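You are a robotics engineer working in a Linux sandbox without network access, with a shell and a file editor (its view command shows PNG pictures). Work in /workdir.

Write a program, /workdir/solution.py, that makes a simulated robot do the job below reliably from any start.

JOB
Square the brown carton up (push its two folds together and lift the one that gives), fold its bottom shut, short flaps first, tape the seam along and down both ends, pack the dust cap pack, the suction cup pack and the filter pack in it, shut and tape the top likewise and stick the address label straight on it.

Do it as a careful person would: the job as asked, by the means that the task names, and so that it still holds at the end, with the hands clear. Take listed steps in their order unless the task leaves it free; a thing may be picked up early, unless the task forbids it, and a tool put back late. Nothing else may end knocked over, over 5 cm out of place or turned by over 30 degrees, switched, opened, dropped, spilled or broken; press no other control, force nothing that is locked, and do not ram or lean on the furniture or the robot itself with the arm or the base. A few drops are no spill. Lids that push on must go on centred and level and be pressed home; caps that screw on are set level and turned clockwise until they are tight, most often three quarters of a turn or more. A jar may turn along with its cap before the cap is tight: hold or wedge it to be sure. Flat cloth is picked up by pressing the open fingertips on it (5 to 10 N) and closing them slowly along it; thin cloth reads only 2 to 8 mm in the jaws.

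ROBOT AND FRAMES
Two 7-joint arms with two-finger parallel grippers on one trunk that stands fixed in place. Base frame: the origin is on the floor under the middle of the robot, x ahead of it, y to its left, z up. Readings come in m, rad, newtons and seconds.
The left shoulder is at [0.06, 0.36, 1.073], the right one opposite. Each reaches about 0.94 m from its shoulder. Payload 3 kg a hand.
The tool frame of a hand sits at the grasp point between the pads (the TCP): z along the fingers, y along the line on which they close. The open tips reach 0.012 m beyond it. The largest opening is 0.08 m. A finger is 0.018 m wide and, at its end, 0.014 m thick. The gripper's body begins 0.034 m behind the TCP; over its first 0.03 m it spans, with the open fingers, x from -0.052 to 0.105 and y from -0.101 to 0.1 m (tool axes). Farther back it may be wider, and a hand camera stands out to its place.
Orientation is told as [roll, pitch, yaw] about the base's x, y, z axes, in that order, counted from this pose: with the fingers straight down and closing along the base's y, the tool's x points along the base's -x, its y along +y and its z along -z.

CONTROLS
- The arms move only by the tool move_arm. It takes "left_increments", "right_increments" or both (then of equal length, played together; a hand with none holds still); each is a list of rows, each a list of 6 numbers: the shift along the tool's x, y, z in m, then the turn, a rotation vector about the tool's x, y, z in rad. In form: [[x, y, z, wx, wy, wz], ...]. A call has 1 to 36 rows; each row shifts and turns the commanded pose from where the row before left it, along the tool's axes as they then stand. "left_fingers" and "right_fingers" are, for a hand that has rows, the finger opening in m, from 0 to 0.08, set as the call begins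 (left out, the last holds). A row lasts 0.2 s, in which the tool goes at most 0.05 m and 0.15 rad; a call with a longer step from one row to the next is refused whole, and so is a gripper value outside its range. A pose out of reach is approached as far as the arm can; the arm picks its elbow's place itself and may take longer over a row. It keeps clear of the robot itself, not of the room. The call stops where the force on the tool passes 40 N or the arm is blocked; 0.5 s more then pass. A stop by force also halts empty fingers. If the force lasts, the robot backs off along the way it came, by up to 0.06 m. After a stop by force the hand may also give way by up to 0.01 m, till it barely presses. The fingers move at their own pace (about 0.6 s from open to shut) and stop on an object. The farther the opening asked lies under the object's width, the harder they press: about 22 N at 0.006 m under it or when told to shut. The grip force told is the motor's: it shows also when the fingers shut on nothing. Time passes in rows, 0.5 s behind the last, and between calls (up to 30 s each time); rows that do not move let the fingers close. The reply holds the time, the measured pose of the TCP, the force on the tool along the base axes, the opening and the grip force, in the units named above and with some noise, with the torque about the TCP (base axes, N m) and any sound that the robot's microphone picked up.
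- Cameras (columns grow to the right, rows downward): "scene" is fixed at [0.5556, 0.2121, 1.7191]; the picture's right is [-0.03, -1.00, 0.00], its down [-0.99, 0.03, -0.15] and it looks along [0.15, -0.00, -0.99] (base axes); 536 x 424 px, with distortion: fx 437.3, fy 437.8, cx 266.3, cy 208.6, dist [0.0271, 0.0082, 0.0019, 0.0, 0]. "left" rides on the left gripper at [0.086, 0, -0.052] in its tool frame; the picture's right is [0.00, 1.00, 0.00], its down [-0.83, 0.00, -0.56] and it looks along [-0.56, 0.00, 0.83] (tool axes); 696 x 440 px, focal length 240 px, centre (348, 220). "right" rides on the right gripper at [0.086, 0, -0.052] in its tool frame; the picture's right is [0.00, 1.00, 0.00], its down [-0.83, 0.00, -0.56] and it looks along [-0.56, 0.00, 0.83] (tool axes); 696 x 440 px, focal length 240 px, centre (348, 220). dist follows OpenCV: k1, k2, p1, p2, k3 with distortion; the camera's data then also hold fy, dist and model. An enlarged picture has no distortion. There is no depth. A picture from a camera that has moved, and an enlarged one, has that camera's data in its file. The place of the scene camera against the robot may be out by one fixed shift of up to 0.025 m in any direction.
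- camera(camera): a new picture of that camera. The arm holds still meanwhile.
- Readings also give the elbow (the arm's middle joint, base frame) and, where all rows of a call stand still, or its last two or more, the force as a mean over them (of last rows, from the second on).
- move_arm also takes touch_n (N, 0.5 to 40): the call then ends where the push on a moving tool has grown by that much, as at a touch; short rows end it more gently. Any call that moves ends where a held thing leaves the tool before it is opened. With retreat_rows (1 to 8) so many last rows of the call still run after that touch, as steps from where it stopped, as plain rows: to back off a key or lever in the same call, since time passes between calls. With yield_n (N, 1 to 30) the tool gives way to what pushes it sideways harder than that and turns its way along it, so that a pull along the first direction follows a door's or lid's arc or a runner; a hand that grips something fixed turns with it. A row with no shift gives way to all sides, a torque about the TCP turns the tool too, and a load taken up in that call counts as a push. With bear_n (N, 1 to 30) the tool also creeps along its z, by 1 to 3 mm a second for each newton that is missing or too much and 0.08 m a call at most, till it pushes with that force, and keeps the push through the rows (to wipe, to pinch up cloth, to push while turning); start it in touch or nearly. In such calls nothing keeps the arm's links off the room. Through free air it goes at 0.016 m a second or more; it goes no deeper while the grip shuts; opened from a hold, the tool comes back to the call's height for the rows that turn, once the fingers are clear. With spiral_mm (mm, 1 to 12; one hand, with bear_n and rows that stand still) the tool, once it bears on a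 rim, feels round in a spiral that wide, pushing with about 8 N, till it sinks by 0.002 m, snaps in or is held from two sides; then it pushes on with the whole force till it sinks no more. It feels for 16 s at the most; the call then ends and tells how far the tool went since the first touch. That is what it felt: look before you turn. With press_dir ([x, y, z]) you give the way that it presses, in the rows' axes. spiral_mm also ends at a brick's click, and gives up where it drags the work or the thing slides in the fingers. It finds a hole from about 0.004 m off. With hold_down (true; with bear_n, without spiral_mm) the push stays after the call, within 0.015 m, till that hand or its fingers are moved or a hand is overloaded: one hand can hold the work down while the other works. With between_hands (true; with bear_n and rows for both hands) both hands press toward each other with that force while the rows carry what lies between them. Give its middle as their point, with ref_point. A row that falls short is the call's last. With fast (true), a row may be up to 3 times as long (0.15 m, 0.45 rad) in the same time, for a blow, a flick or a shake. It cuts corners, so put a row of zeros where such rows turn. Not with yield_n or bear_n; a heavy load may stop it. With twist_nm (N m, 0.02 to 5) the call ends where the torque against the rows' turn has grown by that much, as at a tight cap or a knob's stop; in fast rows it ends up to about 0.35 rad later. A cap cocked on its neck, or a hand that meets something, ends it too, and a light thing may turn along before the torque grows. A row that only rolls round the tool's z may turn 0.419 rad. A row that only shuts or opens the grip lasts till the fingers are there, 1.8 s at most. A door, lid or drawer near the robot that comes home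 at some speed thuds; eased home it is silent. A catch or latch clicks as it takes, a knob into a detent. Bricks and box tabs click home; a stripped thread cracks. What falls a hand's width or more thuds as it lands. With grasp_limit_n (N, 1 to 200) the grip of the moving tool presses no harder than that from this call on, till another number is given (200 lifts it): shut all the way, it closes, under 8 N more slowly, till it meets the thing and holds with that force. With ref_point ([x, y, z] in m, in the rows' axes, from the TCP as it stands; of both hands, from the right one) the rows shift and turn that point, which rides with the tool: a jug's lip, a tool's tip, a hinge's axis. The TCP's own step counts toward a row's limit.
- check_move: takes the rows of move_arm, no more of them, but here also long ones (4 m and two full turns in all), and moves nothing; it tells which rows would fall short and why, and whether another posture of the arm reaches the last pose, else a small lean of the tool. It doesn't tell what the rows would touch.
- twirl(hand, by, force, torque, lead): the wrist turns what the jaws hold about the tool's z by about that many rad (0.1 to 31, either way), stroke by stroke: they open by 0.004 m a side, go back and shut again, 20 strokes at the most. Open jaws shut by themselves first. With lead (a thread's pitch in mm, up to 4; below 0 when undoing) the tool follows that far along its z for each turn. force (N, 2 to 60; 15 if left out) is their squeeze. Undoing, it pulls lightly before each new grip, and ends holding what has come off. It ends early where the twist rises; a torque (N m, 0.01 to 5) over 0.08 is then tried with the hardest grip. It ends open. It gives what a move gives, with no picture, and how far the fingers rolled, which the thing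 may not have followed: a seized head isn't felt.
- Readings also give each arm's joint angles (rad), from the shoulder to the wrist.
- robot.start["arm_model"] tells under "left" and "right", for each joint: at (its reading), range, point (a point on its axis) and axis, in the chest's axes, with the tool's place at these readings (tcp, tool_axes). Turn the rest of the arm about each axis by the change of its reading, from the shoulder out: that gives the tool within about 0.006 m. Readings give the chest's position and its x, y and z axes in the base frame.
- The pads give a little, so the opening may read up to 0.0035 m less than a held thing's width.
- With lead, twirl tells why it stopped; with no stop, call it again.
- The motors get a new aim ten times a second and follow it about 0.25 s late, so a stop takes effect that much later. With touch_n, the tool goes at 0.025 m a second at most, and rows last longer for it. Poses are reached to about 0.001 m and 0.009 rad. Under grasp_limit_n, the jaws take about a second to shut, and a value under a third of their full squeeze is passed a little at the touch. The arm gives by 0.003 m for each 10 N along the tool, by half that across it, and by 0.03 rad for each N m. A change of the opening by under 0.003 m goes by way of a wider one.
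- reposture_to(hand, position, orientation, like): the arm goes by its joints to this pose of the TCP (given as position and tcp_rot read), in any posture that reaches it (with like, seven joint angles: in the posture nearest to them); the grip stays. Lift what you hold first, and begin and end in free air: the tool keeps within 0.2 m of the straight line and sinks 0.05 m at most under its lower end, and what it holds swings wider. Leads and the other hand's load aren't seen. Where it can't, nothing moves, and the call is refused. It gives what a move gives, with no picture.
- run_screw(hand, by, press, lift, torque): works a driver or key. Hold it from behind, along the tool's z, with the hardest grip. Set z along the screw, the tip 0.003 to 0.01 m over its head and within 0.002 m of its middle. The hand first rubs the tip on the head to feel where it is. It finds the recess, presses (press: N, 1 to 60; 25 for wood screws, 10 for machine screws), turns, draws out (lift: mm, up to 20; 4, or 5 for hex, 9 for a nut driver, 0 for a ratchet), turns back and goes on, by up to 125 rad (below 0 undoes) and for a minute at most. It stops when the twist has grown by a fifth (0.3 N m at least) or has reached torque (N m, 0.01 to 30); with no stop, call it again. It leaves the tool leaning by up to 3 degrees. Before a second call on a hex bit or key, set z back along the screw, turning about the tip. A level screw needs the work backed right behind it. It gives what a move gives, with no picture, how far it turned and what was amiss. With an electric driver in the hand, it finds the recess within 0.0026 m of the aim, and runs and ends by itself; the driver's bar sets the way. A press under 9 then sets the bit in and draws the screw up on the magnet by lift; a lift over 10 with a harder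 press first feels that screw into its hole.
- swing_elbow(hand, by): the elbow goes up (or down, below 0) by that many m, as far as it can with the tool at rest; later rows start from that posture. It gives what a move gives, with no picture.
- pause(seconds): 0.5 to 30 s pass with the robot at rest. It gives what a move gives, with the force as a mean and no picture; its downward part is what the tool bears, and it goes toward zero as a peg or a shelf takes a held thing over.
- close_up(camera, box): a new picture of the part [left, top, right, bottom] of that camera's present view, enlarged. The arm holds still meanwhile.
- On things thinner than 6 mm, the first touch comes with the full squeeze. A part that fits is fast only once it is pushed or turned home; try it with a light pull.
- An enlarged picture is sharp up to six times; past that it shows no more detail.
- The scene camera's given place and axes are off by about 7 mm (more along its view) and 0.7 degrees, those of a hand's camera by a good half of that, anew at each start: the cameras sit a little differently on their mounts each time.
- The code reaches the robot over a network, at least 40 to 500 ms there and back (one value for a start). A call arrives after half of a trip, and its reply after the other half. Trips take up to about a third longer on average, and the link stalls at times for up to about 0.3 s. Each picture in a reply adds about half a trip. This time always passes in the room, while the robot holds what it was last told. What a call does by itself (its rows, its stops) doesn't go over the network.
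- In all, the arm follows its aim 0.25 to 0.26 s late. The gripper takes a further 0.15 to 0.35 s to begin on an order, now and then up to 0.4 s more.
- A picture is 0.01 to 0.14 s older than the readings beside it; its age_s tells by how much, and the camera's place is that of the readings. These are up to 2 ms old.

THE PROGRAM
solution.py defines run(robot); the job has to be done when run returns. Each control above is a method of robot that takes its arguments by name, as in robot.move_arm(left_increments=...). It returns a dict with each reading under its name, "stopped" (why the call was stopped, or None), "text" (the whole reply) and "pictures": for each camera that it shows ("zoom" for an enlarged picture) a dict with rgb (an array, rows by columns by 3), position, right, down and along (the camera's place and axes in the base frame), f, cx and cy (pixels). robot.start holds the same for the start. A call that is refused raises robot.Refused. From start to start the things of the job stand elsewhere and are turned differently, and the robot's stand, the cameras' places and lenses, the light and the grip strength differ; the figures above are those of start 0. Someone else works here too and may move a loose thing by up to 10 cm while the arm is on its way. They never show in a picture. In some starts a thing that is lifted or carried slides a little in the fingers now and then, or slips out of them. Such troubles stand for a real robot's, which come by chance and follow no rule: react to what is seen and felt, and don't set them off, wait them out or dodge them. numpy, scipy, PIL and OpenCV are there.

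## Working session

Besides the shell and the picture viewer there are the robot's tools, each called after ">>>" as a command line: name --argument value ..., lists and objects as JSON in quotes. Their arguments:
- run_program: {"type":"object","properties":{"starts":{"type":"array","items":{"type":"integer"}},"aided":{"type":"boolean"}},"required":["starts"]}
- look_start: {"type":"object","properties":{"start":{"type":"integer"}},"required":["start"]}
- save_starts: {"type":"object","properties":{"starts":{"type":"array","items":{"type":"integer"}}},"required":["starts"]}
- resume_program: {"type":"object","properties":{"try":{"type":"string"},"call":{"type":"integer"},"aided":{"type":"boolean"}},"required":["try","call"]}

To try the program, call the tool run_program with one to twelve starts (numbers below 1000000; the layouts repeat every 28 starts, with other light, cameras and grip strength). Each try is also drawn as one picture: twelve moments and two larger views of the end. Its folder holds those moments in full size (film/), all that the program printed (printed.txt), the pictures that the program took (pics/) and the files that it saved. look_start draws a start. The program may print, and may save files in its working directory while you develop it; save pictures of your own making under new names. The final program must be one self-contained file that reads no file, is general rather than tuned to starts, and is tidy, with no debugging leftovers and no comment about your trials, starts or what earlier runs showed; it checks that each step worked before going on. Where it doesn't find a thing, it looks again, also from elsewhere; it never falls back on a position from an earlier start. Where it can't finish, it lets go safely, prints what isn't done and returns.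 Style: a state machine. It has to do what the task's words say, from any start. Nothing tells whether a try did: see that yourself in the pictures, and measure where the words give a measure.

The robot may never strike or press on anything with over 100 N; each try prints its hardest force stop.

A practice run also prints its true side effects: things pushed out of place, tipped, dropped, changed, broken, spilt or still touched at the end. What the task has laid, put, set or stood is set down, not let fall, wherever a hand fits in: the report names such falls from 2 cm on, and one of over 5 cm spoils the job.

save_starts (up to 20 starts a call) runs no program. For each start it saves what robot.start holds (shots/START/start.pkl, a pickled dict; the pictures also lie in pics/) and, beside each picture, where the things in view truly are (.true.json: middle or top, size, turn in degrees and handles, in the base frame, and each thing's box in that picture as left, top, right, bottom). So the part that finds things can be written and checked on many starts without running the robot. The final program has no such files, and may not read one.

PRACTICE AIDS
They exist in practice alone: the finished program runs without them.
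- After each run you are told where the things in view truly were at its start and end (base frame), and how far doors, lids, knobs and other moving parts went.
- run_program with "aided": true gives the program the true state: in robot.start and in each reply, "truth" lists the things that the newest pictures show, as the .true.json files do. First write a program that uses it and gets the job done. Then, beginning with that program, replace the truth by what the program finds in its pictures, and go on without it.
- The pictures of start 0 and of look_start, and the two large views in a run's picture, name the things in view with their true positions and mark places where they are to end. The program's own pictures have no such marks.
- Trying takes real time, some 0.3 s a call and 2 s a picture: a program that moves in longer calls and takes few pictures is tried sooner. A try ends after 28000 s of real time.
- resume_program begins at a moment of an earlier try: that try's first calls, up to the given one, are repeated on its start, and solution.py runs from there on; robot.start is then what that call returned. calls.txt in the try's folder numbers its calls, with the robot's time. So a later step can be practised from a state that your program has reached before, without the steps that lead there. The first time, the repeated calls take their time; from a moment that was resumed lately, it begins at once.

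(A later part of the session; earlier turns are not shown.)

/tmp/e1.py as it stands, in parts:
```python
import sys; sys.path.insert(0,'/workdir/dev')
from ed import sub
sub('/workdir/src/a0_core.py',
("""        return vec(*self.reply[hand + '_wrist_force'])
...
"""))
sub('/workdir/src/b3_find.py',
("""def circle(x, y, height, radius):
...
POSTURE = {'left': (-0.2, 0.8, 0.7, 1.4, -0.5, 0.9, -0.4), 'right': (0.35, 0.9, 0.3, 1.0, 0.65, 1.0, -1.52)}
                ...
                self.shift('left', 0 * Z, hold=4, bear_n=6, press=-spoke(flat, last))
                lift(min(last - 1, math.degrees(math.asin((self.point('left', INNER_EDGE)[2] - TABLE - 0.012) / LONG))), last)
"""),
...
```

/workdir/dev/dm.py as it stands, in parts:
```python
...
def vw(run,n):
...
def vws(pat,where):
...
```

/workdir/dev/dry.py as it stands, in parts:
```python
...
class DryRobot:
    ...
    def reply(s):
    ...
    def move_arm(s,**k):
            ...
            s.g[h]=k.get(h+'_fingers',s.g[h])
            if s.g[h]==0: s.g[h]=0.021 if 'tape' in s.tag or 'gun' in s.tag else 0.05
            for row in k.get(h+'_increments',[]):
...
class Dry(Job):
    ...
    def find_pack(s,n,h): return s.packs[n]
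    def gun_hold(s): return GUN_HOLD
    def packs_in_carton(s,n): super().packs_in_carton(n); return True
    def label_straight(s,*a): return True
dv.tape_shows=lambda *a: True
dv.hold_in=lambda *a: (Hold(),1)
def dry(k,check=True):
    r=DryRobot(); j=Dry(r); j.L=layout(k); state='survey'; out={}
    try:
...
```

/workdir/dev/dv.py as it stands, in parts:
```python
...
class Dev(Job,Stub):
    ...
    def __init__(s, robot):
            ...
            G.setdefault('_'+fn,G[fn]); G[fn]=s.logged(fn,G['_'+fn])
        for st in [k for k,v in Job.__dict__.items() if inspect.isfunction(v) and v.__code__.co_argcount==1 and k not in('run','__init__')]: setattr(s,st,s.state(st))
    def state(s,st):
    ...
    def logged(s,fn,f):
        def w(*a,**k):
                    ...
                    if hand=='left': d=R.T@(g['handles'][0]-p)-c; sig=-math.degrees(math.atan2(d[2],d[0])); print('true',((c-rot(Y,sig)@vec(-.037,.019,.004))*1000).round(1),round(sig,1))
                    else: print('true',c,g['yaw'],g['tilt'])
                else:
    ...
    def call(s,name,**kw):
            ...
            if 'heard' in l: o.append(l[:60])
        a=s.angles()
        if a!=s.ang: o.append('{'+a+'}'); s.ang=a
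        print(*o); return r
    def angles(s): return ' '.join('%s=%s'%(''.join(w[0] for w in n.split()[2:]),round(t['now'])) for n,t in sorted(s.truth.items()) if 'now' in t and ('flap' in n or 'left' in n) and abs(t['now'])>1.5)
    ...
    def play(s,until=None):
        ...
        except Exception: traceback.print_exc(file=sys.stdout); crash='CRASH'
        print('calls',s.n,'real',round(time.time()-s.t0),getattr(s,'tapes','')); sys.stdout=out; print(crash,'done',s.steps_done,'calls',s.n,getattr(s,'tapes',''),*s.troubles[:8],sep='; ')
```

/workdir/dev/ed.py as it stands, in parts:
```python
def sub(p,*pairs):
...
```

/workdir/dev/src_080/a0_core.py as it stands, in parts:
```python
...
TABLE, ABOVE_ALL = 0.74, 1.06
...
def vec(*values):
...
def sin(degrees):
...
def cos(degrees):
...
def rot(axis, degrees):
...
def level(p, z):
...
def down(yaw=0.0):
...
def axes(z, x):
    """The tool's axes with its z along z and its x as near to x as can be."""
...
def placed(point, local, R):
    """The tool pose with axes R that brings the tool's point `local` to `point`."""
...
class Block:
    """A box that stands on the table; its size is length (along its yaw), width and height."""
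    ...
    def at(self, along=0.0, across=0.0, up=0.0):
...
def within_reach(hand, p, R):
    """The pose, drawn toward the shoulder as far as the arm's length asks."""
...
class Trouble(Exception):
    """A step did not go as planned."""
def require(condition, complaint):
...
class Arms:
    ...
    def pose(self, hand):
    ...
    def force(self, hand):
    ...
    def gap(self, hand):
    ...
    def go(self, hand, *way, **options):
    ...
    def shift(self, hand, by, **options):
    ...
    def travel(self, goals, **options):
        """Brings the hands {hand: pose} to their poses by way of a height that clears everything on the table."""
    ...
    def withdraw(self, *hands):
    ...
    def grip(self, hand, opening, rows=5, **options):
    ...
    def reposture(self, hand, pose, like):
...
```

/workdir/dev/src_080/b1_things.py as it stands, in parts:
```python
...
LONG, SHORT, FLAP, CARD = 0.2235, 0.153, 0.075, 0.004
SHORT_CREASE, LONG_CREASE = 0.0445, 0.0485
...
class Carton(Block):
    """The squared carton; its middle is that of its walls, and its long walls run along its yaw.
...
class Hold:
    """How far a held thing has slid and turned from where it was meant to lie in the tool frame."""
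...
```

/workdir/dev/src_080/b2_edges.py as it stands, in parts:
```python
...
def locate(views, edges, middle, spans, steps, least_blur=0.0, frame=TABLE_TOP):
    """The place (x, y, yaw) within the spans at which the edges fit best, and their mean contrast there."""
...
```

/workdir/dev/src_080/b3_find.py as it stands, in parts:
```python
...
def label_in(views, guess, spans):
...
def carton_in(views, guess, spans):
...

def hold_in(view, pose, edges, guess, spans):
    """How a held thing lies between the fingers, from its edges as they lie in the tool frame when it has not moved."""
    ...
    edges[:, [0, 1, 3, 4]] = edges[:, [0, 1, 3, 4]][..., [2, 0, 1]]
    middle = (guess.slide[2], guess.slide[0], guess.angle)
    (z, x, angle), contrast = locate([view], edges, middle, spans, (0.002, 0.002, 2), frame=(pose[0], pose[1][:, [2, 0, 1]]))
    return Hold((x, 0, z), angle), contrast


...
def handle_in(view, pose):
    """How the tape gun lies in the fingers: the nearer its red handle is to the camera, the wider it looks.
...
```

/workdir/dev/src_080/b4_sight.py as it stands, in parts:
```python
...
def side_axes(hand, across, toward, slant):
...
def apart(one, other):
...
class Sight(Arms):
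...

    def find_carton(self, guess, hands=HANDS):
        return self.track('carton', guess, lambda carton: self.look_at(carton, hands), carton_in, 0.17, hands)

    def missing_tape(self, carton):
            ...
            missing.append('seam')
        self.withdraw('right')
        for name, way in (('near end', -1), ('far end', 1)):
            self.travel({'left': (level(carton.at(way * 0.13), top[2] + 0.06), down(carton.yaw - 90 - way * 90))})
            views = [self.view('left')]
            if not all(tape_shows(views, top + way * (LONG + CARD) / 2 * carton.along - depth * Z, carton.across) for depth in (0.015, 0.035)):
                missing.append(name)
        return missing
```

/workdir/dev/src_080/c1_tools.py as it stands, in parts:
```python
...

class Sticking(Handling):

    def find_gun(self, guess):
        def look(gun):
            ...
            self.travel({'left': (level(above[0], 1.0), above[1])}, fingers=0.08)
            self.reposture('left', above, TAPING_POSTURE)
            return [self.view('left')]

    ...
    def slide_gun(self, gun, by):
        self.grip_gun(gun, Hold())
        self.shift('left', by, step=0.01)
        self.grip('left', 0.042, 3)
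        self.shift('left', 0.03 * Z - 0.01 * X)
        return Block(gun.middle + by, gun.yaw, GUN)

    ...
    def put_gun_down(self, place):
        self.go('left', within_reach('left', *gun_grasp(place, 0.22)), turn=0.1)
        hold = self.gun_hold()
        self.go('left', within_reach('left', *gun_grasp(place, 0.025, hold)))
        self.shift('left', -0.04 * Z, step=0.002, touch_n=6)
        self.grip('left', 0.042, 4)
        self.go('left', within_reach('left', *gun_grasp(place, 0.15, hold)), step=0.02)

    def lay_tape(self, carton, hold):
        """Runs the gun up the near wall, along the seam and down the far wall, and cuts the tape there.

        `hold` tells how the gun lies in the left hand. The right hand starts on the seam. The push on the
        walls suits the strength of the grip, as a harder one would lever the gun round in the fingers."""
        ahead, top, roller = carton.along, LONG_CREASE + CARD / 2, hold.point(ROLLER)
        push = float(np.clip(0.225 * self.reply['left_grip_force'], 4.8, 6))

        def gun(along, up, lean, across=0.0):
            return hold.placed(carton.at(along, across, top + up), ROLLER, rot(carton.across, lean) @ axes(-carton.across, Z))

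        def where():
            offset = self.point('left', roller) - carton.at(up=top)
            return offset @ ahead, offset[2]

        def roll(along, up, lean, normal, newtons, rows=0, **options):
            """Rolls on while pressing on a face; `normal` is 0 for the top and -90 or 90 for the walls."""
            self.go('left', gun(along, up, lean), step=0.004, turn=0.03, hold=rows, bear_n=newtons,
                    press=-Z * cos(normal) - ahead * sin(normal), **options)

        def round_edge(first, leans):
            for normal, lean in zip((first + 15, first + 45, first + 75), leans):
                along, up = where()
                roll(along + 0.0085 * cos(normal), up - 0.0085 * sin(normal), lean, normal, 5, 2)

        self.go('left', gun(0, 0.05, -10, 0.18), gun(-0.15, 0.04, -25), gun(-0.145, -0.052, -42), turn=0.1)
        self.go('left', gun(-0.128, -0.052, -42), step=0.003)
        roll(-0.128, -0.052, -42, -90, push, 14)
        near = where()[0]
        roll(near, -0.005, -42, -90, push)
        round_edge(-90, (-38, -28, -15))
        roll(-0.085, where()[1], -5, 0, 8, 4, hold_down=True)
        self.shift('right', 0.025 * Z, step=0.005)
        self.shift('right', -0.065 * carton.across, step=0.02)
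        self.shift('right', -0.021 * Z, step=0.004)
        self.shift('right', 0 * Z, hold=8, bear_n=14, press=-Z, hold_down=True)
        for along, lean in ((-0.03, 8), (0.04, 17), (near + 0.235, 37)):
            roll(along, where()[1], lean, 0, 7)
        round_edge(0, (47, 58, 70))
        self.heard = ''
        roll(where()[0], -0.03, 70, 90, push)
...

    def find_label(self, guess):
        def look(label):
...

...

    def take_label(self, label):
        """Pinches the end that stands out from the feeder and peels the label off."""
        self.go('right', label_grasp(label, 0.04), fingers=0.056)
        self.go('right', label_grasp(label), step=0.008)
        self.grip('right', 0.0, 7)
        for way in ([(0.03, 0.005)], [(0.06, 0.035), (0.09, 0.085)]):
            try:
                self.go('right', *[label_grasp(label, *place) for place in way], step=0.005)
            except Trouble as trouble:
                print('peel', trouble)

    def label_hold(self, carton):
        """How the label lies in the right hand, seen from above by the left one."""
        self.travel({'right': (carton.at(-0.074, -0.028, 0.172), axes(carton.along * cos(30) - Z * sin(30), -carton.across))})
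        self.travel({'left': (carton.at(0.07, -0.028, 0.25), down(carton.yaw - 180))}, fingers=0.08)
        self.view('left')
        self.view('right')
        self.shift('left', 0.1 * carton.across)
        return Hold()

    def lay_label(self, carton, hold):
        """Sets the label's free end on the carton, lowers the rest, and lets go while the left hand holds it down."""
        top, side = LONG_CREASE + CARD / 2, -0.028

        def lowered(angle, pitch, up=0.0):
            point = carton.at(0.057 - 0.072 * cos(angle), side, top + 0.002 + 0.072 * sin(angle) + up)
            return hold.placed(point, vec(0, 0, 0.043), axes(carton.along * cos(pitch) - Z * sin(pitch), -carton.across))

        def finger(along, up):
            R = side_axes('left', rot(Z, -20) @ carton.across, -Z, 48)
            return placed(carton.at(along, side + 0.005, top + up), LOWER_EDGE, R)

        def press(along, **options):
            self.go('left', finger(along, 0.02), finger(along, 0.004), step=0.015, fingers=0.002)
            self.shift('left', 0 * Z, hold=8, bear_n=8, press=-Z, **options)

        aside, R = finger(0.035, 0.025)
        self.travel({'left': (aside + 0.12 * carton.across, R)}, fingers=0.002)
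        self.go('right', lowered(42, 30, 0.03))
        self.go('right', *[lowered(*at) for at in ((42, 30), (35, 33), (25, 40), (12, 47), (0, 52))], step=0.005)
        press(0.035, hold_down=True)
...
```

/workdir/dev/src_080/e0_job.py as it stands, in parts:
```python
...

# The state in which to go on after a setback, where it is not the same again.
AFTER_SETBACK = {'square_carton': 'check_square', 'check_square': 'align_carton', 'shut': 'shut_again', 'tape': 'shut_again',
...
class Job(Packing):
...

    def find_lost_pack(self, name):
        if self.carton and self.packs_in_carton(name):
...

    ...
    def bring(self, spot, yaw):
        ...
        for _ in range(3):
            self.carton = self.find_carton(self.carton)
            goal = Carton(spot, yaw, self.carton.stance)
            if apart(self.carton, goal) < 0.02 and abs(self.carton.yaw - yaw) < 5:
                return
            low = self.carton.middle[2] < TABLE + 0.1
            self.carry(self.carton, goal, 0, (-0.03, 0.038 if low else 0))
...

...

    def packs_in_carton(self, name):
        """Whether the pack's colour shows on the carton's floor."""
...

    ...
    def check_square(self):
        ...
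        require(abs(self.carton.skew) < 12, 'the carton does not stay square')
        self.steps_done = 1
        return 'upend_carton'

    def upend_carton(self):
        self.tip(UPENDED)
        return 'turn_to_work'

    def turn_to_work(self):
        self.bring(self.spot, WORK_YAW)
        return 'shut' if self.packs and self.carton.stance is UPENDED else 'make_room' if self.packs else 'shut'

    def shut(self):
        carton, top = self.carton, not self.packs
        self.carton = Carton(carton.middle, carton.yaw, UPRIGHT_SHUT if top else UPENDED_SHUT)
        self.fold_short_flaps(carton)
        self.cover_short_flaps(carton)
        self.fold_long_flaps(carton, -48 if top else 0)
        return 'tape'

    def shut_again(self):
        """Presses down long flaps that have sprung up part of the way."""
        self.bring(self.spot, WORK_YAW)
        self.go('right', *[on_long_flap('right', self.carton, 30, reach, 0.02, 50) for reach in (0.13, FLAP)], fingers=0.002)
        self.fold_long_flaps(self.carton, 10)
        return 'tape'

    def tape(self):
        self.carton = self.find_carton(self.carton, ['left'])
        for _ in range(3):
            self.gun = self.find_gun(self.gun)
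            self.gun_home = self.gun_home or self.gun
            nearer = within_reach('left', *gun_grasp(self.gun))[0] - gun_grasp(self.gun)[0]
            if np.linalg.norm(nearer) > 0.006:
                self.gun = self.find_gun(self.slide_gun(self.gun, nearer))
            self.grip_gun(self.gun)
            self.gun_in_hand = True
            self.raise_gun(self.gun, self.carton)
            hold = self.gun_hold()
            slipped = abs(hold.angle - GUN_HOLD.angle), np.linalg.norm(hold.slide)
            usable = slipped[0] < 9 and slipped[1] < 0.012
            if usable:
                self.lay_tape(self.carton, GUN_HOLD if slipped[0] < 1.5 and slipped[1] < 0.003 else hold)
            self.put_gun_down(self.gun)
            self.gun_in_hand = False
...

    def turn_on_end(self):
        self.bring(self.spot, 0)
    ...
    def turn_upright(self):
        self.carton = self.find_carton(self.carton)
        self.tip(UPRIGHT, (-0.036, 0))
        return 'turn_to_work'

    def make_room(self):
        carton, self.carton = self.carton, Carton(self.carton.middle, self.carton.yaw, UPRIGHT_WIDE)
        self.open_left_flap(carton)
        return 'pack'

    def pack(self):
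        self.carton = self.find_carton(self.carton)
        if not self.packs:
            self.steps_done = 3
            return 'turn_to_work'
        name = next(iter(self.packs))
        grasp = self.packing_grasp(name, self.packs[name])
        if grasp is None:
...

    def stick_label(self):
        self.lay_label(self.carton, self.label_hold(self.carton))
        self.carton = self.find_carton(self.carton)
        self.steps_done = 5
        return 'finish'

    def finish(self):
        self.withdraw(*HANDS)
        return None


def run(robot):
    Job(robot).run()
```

```bash
cd /workdir; sed -i "s#sub('/workdir/#sub('#; s/TABLE - 0.012) \/ LONG/TABLE - 0.006) \/ LONG/" /tmp/e1.py; python3 /tmp/e1.py && cat > /tmp/e2.py <<'E'
import re
p='/workdir/src/c1_tools.py'; s=open(p).read()
s=s.replace("self.reposture('left', above, TAPING_POSTURE)","self.reposture('left', above, POSTURE['left'])")
i=s.index("    def lay_tape(");j=s.index("    def find_label(")
s=s[:i]+'''    def lay_tape(self, carton, hold):
        """Runs the gun up the near wall, along the seam and down the far wall, and cuts the tape there.

        `hold` tells how the gun lies in the left hand. The right hand starts on the seam. The push on the
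        walls suits the strength of the grip, as a harder one would lever the gun round in the fingers."""
        ahead, top, roller = carton.along, LONG_CREASE + CARD / 2, hold.point(ROLLER)
        push = float(np.clip(0.21 * self.reply['left_grip_force'], 4.6, 6))

        def gun(along, up, lean, across=0.0):
            return hold.placed(carton.at(along, across, top + up), ROLLER, rot(carton.across, lean) @ axes(-carton.across, Z))

        def where():
            offset = self.point('left', roller) - carton.at(up=top)
            return offset @ ahead, offset[2]

        def roll(along, up, lean, normal, rows=0, **options):
            """Rolls on while pressing on a face; `normal` is 0 for the top and -90 or 90 for the walls."""
            options.setdefault('bear_n', float(np.interp(abs(normal), [0, 45, 90], [7.5, 6, push])))
            self.go('left', gun(along, up, lean), step=0.004, turn=0.04, hold=rows, press=-Z * cos(normal) - ahead * sin(normal), **options)
            require(self.gap('left') < HANDLE_WIDTH + 0.006, 'the tape gun has been levered round')

        def round_edge(first, leans, done):
            """Rolls round an edge in short steps, each along the face on which the roller is felt to bear."""
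            normal = farthest = first
            for _ in range(24):
                along, up = where()
                roll(along + 0.0035 * cos(normal), up - 0.0035 * sin(normal), np.interp(farthest - first, [10, 45, 80], leans), normal, 3)
                felt = (self.force('left') - weight) @ np.column_stack([ahead, Z])
                normal = math.degrees(math.atan2(*felt)) + 10 if np.linalg.norm(felt) > 2 else normal + 25
                normal = float(np.clip(normal, first, first + 90))
                farthest = max(farthest, normal)
                if normal > first + 80 and done(*where()):
                    return
            raise Trouble('the roller does not get round the edge')

        self.go('left', gun(0, 0.05, -10, 0.18), gun(-0.15, 0.04, -25), gun(-0.145, -TAIL, -42), turn=0.1, hold=5)
        weight = self.force('left')
        self.go('left', gun(-0.13, -TAIL, -42), step=0.003)
        roll(-0.128, -TAIL, -42, -90, 14)
        near = where()[0]
        require(abs(near + 0.126) < 0.012, 'the roller does not meet the near wall')
        roll(near, -0.005, -42, -90)
        round_edge(-90, (-42, -35, -10), lambda along, up: along > near + 0.018)
        roll(max(near + 0.03, where()[0]), where()[1], -8, 0, 4, hold_down=True)
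        self.shift('right', 0.025 * Z, step=0.005)
        self.shift('right', -0.065 * carton.across, step=0.02)
        self.shift('right', -0.021 * Z, step=0.004)
        self.shift('right', 0 * Z, hold=8, bear_n=14, press=-Z, hold_down=True)
        for along, lean in ((-0.03, 8), (0.04, 15), (near + 0.228, 24)):
            roll(along, where()[1], lean, 0)
        round_edge(0, (24, 55, 72), lambda along, up: up < -0.008)
        roll(where()[0], -TAIL, 72, 90)
        self.heard = ''
        for lean in (48, 42, 37, 32, 27):
            roll(where()[0], -TAIL, lean, 90, 3, bear_n=4)
            if 'snap' in self.heard:
                break
        self.go('left', gun(where()[0] + 0.025, -TAIL, lean), step=0.005)
        self.go('left', gun(0.15, 0.06, 30), gun(0.05, 0.08, 0, 0.22), step=0.025)
        self.shift('right', 0.02 * Z, step=0.005)
        self.shift('right', 0.12 * Z - 0.1 * carton.across - 0.1 * X)

'''+s[j:]
i=s.index("    def take_label(")
s=s[:i]+'''    def take_label(self, label):
        """Pinches the end that stands out from the feeder and peels the label off."""
        self.go('right', label_grasp(label, 0.04), fingers=0.056)
        self.go('right', label_grasp(label), step=0.008)
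        self.grip('right', 0.0, 7)
        self.go('right', *[label_grasp(label, *place) for place in ((0.03, 0.005), (0.06, 0.035), (0.09, 0.085))], step=0.005)

    def label_hold(self, carton):
        """How the label lies in the right hand, seen from above by the left one; None if it is not there."""
        self.travel({'right': (carton.at(-0.074, LABEL_SIDE, 0.172), axes(carton.along * cos(30) - Z * sin(30), -carton.across))})
        self.travel({'left': (carton.at(0.07, LABEL_SIDE, 0.25), down(carton.yaw - 180))}, fingers=0.08)
        hold, contrast = hold_in(self.view('left'), self.pose('right'), HELD_LABEL_EDGES, (0.016, 0.016, 24))
        self.shift('left', 0.1 * carton.across)
        return hold if contrast > 0.22 else None

    def lay_label(self, carton, hold):
        """Sets the label's free end on the carton, lowers the rest, and lets go while the left hand holds that end down."""
        top = LONG_CREASE + CARD / 2

        def lowered(angle, pitch, up=0.0):
            point = carton.at(0.057 - 0.072 * cos(angle), LABEL_SIDE, top + 0.002 + 0.072 * sin(angle) + up)
            return hold.placed(point, vec(0, 0, 0.034), axes(carton.along * cos(pitch) - Z * sin(pitch), -carton.across))

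        def finger(up, along=0.04, across=0.0):
            R = side_axes('left', rot(Z, -70) @ carton.across, -Z, 59)
            return placed(carton.at(along, LABEL_SIDE + across, top + up), LOWER_EDGE, R)

        self.travel({'left': finger(0.06, 0.08, 0.06)}, fingers=0.002)
        self.go('right', lowered(42, 30, 0.03))
        self.go('right', *[lowered(*at) for at in ((42, 30), (35, 33), (25, 40), (12, 47))], step=0.005)
        self.go('left', finger(0.025, 0.055), finger(0.005), step=0.015)
        self.shift('left', 0 * Z, hold=8, bear_n=10, press=-Z, hold_down=True)
        self.grip('right', 0.012, 3)
        self.shift('right', -0.03 * self.pose('right')[1][:, 2], step=0.003)
        self.shift('right', 0.05 * Z - 0.1 * carton.along - 0.1 * carton.across)
        self.shift('left', 0.03 * Z, step=0.006)

    def press_label(self, label):
        """Presses the label on with both fingertips, from its far end to its near one."""
        for along in (0.038, 0.0, -0.038):
            p, R = placed(level(label.at(along), TABLE + label.size[2]), TIP, down(label.yaw))
            self.go('left', (level(self.pose('left')[0], p[2] + 0.035), None), (p + 0.035 * Z, R), (p + 0.005 * Z, R), step=0.015, fingers=0.022)
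            self.shift('left', 0 * Z, hold=8, bear_n=10, press=-Z)
        self.shift('left', 0.03 * Z, step=0.006)
'''
s=s.replace("""class Sticking(Handling):""","""TAIL, LABEL_SIDE = 0.046, -0.028


class Sticking(Handling):""")
open(p,'w').write(s)
import sys; sys.path.insert(0,'/workdir/dev')
from ed import sub
sub('src/b3_find.py',("def hold_in(view, pose, edges, guess, spans):","def hold_in(view, pose, edges, spans):"),
("""    middle = (guess.slide[2], guess.slide[0], guess.angle)
""",""),("locate([view], edges, middle, spans,","locate([view], edges, (0, 0, 0), spans,"))
E
python3 /tmp/e2.py; python3 - <<'E'
import sys; sys.path.insert(0,'/workdir/dev')
from dm import *
for r,n in (('080s3',409),('080s5',464),('080s6',461)):
    v=vw(r,n); h,c=hold_in(v,v.d['poses']['right'],HELD_LABEL_EDGES,(0.016,0.016,24)); print(r,h.slide.round(4),round(h.angle,1),round(c,2))
    p,R=v.d['poses']['right']; t=v.d['truth']['address label']; print(R.T@(t['centre']-p),t['yaw'],v.d['carton'].yaw)
vs=[v for v in vws('080_start3','look_at')][-2:]
for v in vs:
    C=v.d['carton']; g=Block(C.at(0,-.028),C.yaw,(.114,.076,.102)); l,c=label_in([v],g,(.06,.04,24)); print(v.name,(l.middle-C.middle)@C.axes,l.yaw-C.yaw,c)
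l,c=label_in(vs,g,(.06,.04,24)); print((l.middle-C.middle)@C.axes,l.yaw-C.yaw,c, (vec(*v.d['truth']['address label']['centre'])-C.middle)@C.axes)
for r in '56':
    vs=[v for v in vws('080_start'+r,'look_at')][-2:]; C=vs[0].d['carton']; g=Block(C.at(0,-.028),C.yaw,(.114,.076,.102)); print(label_in(vs,g,(.06,.04,24))[1])
E
```

```text
080s3 [-0.003  0.     0.003] 0.2 0.38
[0.    0.009 0.051] -59.0 31.55815076828003
080s5 [-0.003  0.    -0.001] 0.9 0.33
[-0.001  0.01   0.046] -59.0 31.867055118083954
080s6 [-0.001  0.     0.   ] -0.2 0.35
[-0.002  0.01   0.046] -59.0 32.17603784799576
080s3/428 [-0.008 -0.026  0.001] -0.4362645149230957 0.35541926815161334
080s3/429 [-0.006 -0.031  0.001] 0.1862645149230957 0.35866551082244047
[-0.007 -0.029  0.001] 0.053813934326171875 0.28822479458217276 [-0.005 -0.028  0.049]
0.08769917915885508
0.07333190171424861
```

```bash
cd /workdir; grep "slide_gun" runs/080_start5/log.txt | cut -c1-120 | head -8; cat > /tmp/e3.py <<'E'
import sys; sys.path.insert(0,'/workdir/dev')
from ed import sub
sub('src/c1_tools.py',
("vec(0, 0, 0.034), axes(carton.along * cos(pitch)","vec(0, 0, 0.043), axes(carton.along * cos(pitch)"),
("def finger(up, along=0.04, across=0.0):","def finger(up, along=0.034, across=0.0):"),
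("finger(0.025, 0.055)","finger(0.025, 0.05)"),
("TIP, down(label.yaw))","TIP, down(label.yaw - 180))"),
("""        self.grip_gun(gun, Hold())
        self.shift('left', by, step=0.01)
        self.grip('left', 0.042, 3)
        self.shift('left', 0.03 * Z - 0.01 * X)
""","""        \"\"\"Slides the gun over the table by the rear of its handle, which is in reach where its middle is not.\"\"\"
        self.grip_gun(Block(gun.at(-0.07), gun.yaw, GUN), Hold())
        self.shift('left', by, step=0.01)
        self.grip('left', 0.042, 3)
        self.shift('left', 0.05 * Z)
"""),
("""        self.go('left', within_reach('left', *gun_grasp(place, 0.22)), turn=0.1)
        hold = self.gun_hold()
        self.go('left', within_reach('left', *gun_grasp(place, 0.025, hold)))
        self.shift('left', -0.04 * Z, step=0.002, touch_n=6)
        self.grip('left', 0.042, 4)
        self.go('left', within_reach('left', *gun_grasp(place, 0.15, hold)), step=0.02)
""","""        \"\"\"Lays the gun down as near to the place as the arm reaches; returns where that is.\"\"\"
        self.go('left', within_reach('left', *gun_grasp(place, 0.22)), turn=0.1, slack=0.03)
        hold = handle_in(self.view('left'), self.pose('left')) or GUN_HOLD
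        place = Block(place.middle + out_of_reach(place), place.yaw, GUN)
        self.go('left', within_reach('left', *gun_grasp(place, 0.025, hold)), slack=0.03)
        self.shift('left', -0.04 * Z, step=0.002, touch_n=6)
        self.grip('left', 0.042, 4)
        self.go('left', within_reach('left', *gun_grasp(place, 0.15, hold)), step=0.02, slack=0.03)
        return place
"""),
("""class Sticking(Handling):""","""def out_of_reach(gun):
    \"\"\"The shift that brings the gun within reach of the left hand.\"\"\"
    return within_reach('left', *gun_grasp(gun))[0] - gun_grasp(gun)[0]


class Sticking(Handling):"""),
)
sub('src/b4_sight.py',
("""    def find_carton(self, guess, hands=HANDS):
        return self.track('carton', guess, lambda carton: self.look_at(carton, hands), carton_in, 0.17, hands)
""","""    def find_carton(self, guess, hands=HANDS, stances=()):
        \"\"\"The carton, in the stance of the guess or in whichever of these fits best.\"\"\"
        def fit(views, near, spans):
            fits = [carton_in(views, Carton(near.middle, near.yaw, stance), spans) for stance in stances or [guess.stance]]
            return max(fits, key=lambda found: found[1])

        return self.track('carton', guess, lambda carton: self.look_at(carton, hands), fit, 0.17, hands)
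"""))
p='/workdir/src/e0_job.py'; s=open(p).read()
i=s.index("# The state in which");j=s.index("    def find_lost_pack")
s=s[:i]+'''# The stances while the bottom or the top is being shut, and the angle at which the left long flap then starts.
End = namedtuple('End', 'open ajar shut left_angle')
BOTTOM, TOP = End(UPENDED, UPENDED_AJAR, UPENDED_SHUT, 0), End(UPRIGHT_WIDE, UPRIGHT_AJAR, UPRIGHT_SHUT, -48)

# The state in which to go on after a setback, where it is not the same again.
AFTER_SETBACK = {'square_carton': 'check_square', 'check_square': 'align_carton', 'fold_long': 'shut_again', 'tape': 'check_tape',
                 'return_gun': 'check_tape', 'take_label_off': 'stick_label', 'stick_label': 'check_label'}


class Job(Packing):
    """A state machine: each state is a method that does one step, checks it and returns the name of the next."""

    def __init__(self, robot):
        super().__init__(robot)
        self.done, self.spot, self.end, self.tapings = [], None, BOTTOM, Counter()
        self.gun_home, self.gun_in_hand, self.gun_fell, self.gun_lies = None, False, False, None

    def run(self):
        state, visits, setbacks = 'survey', Counter(), Counter()
        while state:
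            try:
                visits[state] += 1
                require(visits[state] < (30 if state in ('align_carton', 'clear_packs', 'pack') else 10), 'it gets no further')
                state = getattr(self, state)()
            except Trouble as trouble:
                print(f'{state}: {trouble}')
                setbacks[state] += 1
                going_on = setbacks[state] < 5
                recovered = self.recover(['left'] if going_on and state == 'fetch_gun' else HANDS)
                state = AFTER_SETBACK.get(state, state) if going_on and recovered else None
        if set(STEPS) - set(self.done):
            print('Not done:', ', '.join(step for step in STEPS if step not in self.done))

    def recover(self, hands):
        """Puts down what is held, lifts these hands clear and looks for a pack that was lost; tells whether that worked."""
        for _ in range(3):
            try:
                self.let_go(hands)
                if self.carried:
                    self.find_lost_pack(self.carried[0])
                return True
            except Trouble as trouble:
                print(f'recovering: {trouble}')
        return False

    def let_go(self, hands):
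        if self.gun_in_hand:
            self.call('pause', seconds=1)
            self.gun_fell = self.gap('left') < 0.012
            if not self.gun_fell:
                self.shift('left', max(0.02, 1.02 - self.point('left', ROLLER)[2]) * Z, step=0.02, slack=0.05)
                self.gun = self.put_gun_down(self.gun_home)
            self.gun_in_hand = False
        if self.carried and self.holds_pack():
            self.set_down(self.packs[self.carried[0]])
        for hand in hands:
            p, R = self.pose(hand)
            if p[2] < ABOVE_ALL - 0.01:
                back = p - 0.025 * R[:, 2]
                self.go(hand, within_reach(hand, back, R), within_reach(hand, back + 0.02 * Z, R), step=0.005, slack=0.03,
                        fingers=min(0.08, self.gap(hand) + 0.012))
        self.withdraw(*hands)

'''+s[j:]
s=s.replace("self.steps_done = 1\n","self.done.append(STEPS[0])\n")
i=s.index("    def upend_carton(");j=s.index("    def turn_on_end")
s=s[:i]+'''    def upend_carton(self):
        self.tip(UPENDED)
        return 'fold_short'

    def fold_short(self):
        self.bring(self.spot, WORK_YAW)
        self.fold_short_flaps(self.carton)
        self.cover_short_flaps(self.carton)
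        return 'fold_long'

    def fold_long(self):
        self.carton = Carton(self.carton.middle, self.carton.yaw, self.end.shut)
        self.fold_long_flaps(self.carton, self.end.left_angle)
        return 'fetch_gun'

    def shut_again(self):
        """Sets the right hand to long flaps that have sprung up part of the way; if they are upright, all is folded anew."""
        self.carton = self.find_carton(self.carton, stances=self.end[:3])
        if self.carton.stance is self.end.open:
            return 'fold_short'
        self.bring(self.spot, WORK_YAW)
        self.take_seam_posture(self.carton)
        self.go('right', *[on_long_flap('right', self.carton, 30, reach, 0.02, 50) for reach in (0.13, FLAP)])
        return 'fold_long'

    def fetch_gun(self):
        """Brings the gun upright beside the carton, while the right hand keeps the seam shut."""
        self.shift('right', 0 * Z, hold=3, bear_n=13, press=-Z, hold_down=True)
        self.carton = self.find_carton(self.carton, ['left'])
        before, self.gun = self.gun, self.find_gun(self.gun)
        if self.gun_home is None or apart(before, self.gun) > 0.03 and not self.gun_fell:
            self.gun_home = self.gun
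        self.gun_fell = False
        if np.linalg.norm(out_of_reach(self.gun)) > 0.006:
            self.gun = self.slide_gun(self.gun, out_of_reach(self.gun))
            self.gun = self.find_gun(self.gun)
        self.grip_gun(self.gun)
        self.gun_in_hand = True
        self.raise_gun(self.gun, self.carton)
        hold = self.gun_hold()
        turned, slid = abs(hold.angle - GUN_HOLD.angle), np.linalg.norm(hold.slide)
        require(turned < 9 and slid < 0.012, 'the tape gun has slipped in the fingers')
        self.gun_lies = GUN_HOLD if turned < 1.5 and slid < 0.003 else hold
        return 'tape'

    def tape(self):
        self.tapings[self.end] += 1
        self.lay_tape(self.carton, self.gun_lies)
        return 'return_gun'

    def return_gun(self):
        self.gun = self.put_gun_down(self.gun_home)
        self.gun_in_hand = False
        if apart(self.gun, self.gun_home) > 0.02 and self.end is TOP:
            self.gun = self.find_gun(self.gun)
            self.gun = self.slide_gun(self.gun, self.gun_home.middle - self.gun.middle)
        return 'check_tape'

    def check_tape(self):
        self.carton = self.find_carton(self.carton, stances=self.end[:3])
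        if self.carton.stance is not self.end.shut:
            return 'shut_again'
        missing = self.missing_tape(self.carton)
        if missing and self.tapings[self.end] < 3:
            return 'shut_again'
        if missing:
            print('No tape shows on the ' + ' and the '.join(missing))
        else:
            self.done.append(STEPS[1] if self.end is BOTTOM else STEPS[3])
        return 'turn_on_end' if self.end is BOTTOM else 'take_label_off'

'''+s[j:]
s=s.replace("""        self.tip(UPRIGHT, (-0.036, 0))
        return 'turn_to_work'
""","""        self.tip(UPRIGHT, (-0.036, 0))
        self.end = TOP
        return 'make_room'
""")
s=s.replace("""        carton, self.carton = self.carton, Carton(self.carton.middle, self.carton.yaw, UPRIGHT_WIDE)
        self.open_left_flap(carton)
        return 'pack'
""","""        self.bring(self.spot, WORK_YAW)
        self.open_left_flap(self.carton)
        self.carton = Carton(self.carton.middle, self.carton.yaw, UPRIGHT_WIDE)
        return 'pack'
""")
s=s.replace("""        self.carton = self.find_carton(self.carton)
        if not self.packs:
            self.steps_done = 3
            return 'turn_to_work'
        name""","""        if not self.packs:
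            self.done.append(STEPS[2])
            return 'fold_short'
        self.carton = self.find_carton(self.carton)
        name""")
i=s.index("    def stick_label(");j=s.index("    def finish")
s=s[:i]+'''    def stick_label(self):
        self.grip('right', 0.0)
        hold = self.label_hold(self.carton)
        if hold is None:
            return 'take_label_off'
        self.lay_label(self.carton, hold)
        self.press_label(self.label_place())
        return 'check_label'

    def check_label(self):
        self.carton = self.find_carton(self.carton)
        label, contrast = label_in(self.look_at(self.carton), self.label_place(), (0.06, 0.04, 24))
        if contrast < 0.18:
            return 'stick_label'
        if apart(label, self.label_place()) > 0.012 or not self.label_pressed:
            self.withdraw('right')
            self.press_label(label)
        if abs(label.yaw - self.carton.yaw) < 5:
            self.done.append(STEPS[4])
        return 'finish'

'''+s[j:]
s=s.replace("""    def packs_in_carton(self, name):""","""    def label_place(self):
        return Block(self.carton.at(-0.007, LABEL_SIDE), self.carton.yaw, (*LABEL[:2], UPRIGHT_SHUT.size[2] + 0.001))

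    def packs_in_carton(self, name):""")
s=s.replace("""        self.press_label(self.label_place())
        return 'check_label'
""","""        return 'check_label'
""").replace("""        if apart(label, self.label_place()) > 0.012 or not self.label_pressed:
            self.withdraw('right')
            self.press_label(label)
        if abs(label.yaw - self.carton.yaw) < 5:
            self.done.append(STEPS[4])
        return 'finish'
""","""        self.withdraw('right')
        self.press_label(label)
        self.carton = self.find_carton(self.carton)
        label, contrast = label_in(self.look_at(self.carton), label, (0.02, 0.02, 8))
        require(contrast > 0.18, 'the label has come off')
        if abs(label.yaw - self.carton.yaw) < 5:
            self.done.append(STEPS[4])
        return 'finish'
""").replace("if contrast < 0.18:\n            return 'stick_label'","if contrast < 0.14:\n            return 'stick_label'")
open(p,'w').write(s)
sub('dev/dv.py',("'done',s.steps_done","'done',len(s.done)"),
("""        a=s.angles()
""","""        if name in('reposture_to',) or 'fold_long' in o[1] and 'hold_down' in kw: o.append('qR'+str(vec(*s.reply['right_joint angles']).round(1)))
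        a=s.angles()
"""),
("k not in('run','__init__')","k not in('run','__init__','label_place')"),
("print('true',c,g['yaw'],g['tilt'])","print('true',c,g['yaw'])"))
sub('dev/dry.py',("dv.tape_shows=lambda *a: True\ndv.hold_in=lambda *a: (Hold(),1)","dv.tape_shows=lambda *a: True\ndv.hold_in=lambda *a: (Hold(),1)\ndv.handle_in=lambda *a: GUN_HOLD\ndv.label_in=lambda v,g,s: (g,1)"),
("    def gun_hold(s): return GUN_HOLD\n","""    def gun_hold(s): return GUN_HOLD
    def force(s,h):
        if s.robot.tag=='tape' and h=='left':
            C=s.carton; o=(s.point('left',GUN_HOLD.point(ROLLER))-C.middle)@C.axes; d=vec(o[0]-np.clip(o[0],-.114,.114),0,max(0,o[2]-.046)); n=np.linalg.norm(d)
            return C.axes@d/max(n,1e-6)*6 if n<.024 else 0*Z
        return super().force(h)
"""),("'tape' in s.tag or 'gun' in s.tag","s.tag in('tape','fetch_gun','return_gun')"))
E
python3 /tmp/e3.py; cd /tmp; python3 /workdir/dev/dry.py 0 5 2>&1 | tail
```

```text
#176 tape>slide_gun>grip_gun L(358 411 -46) F(-0.0 0.1 0.2) g42.1 R(41 -8 65) F(-2.3 -2.0 14.5) g50.0
#177 tape>slide_gun>grip_gun touch=8 L(359 412 -90) F(0.1 0.4 0.0) g42.1 R(41 -8 65) F(-0.8 -1.1 14.4) g50.0
#178 slide_gun>grip_gun>grip L(359 413 -90) F(-0.2 -0.3 0.9) g21.9 R(41 -8 65) F(-1.4 -1.6 13.4) g50.0
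#179 tape>slide_gun L(319 416 -90) F(2.0 -0.8 1.4) g21.9 R(41 -8 65) F(-0.3 -1.1 13.7) g50.0
#180 tape>slide_gun>grip L(319 417 -91) F(-0.2 0.0 0.6) g42.3 R(41 -8 65) F(-1.3 -1.2 13.6) g50.0
#181 tape>slide_gun L(311 421 -61) F(0.3 -0.9 -0.7) g42.3 R(41 -8 65) F(-0.5 -1.6 12.4) g50.0
0; calls; 390
{'square_carton': (np.float64(0.023), 71), 'fold_short': (np.float64(0.014), 106), 'fold_long': (np.float64(0.005), 112), 'make_room': (np.float64(0.005), 217), 'stick_label': (np.float64(0.022), 372)}
5; calls; 404; fold_short/l reach -0.002; square_carton/r clear 0.011; turn_upright/r clear 0.011; make_room/r clear 0.012
{'square_carton': (np.float64(0.023), 74), 'fold_short': (np.float64(0.014), 109), 'fold_long': (np.float64(0.005), 115), 'make_room': (np.float64(0.006), 220), 'stick_label': (np.float64(0.022), 386)}
```

```bash
cd /workdir; cat > solution.py <<'E'
import sys; sys.path.insert(0,'/workdir/dev')
from dv import *
def run(robot): Dev(robot).play()
E
```

```text
(no output)
```

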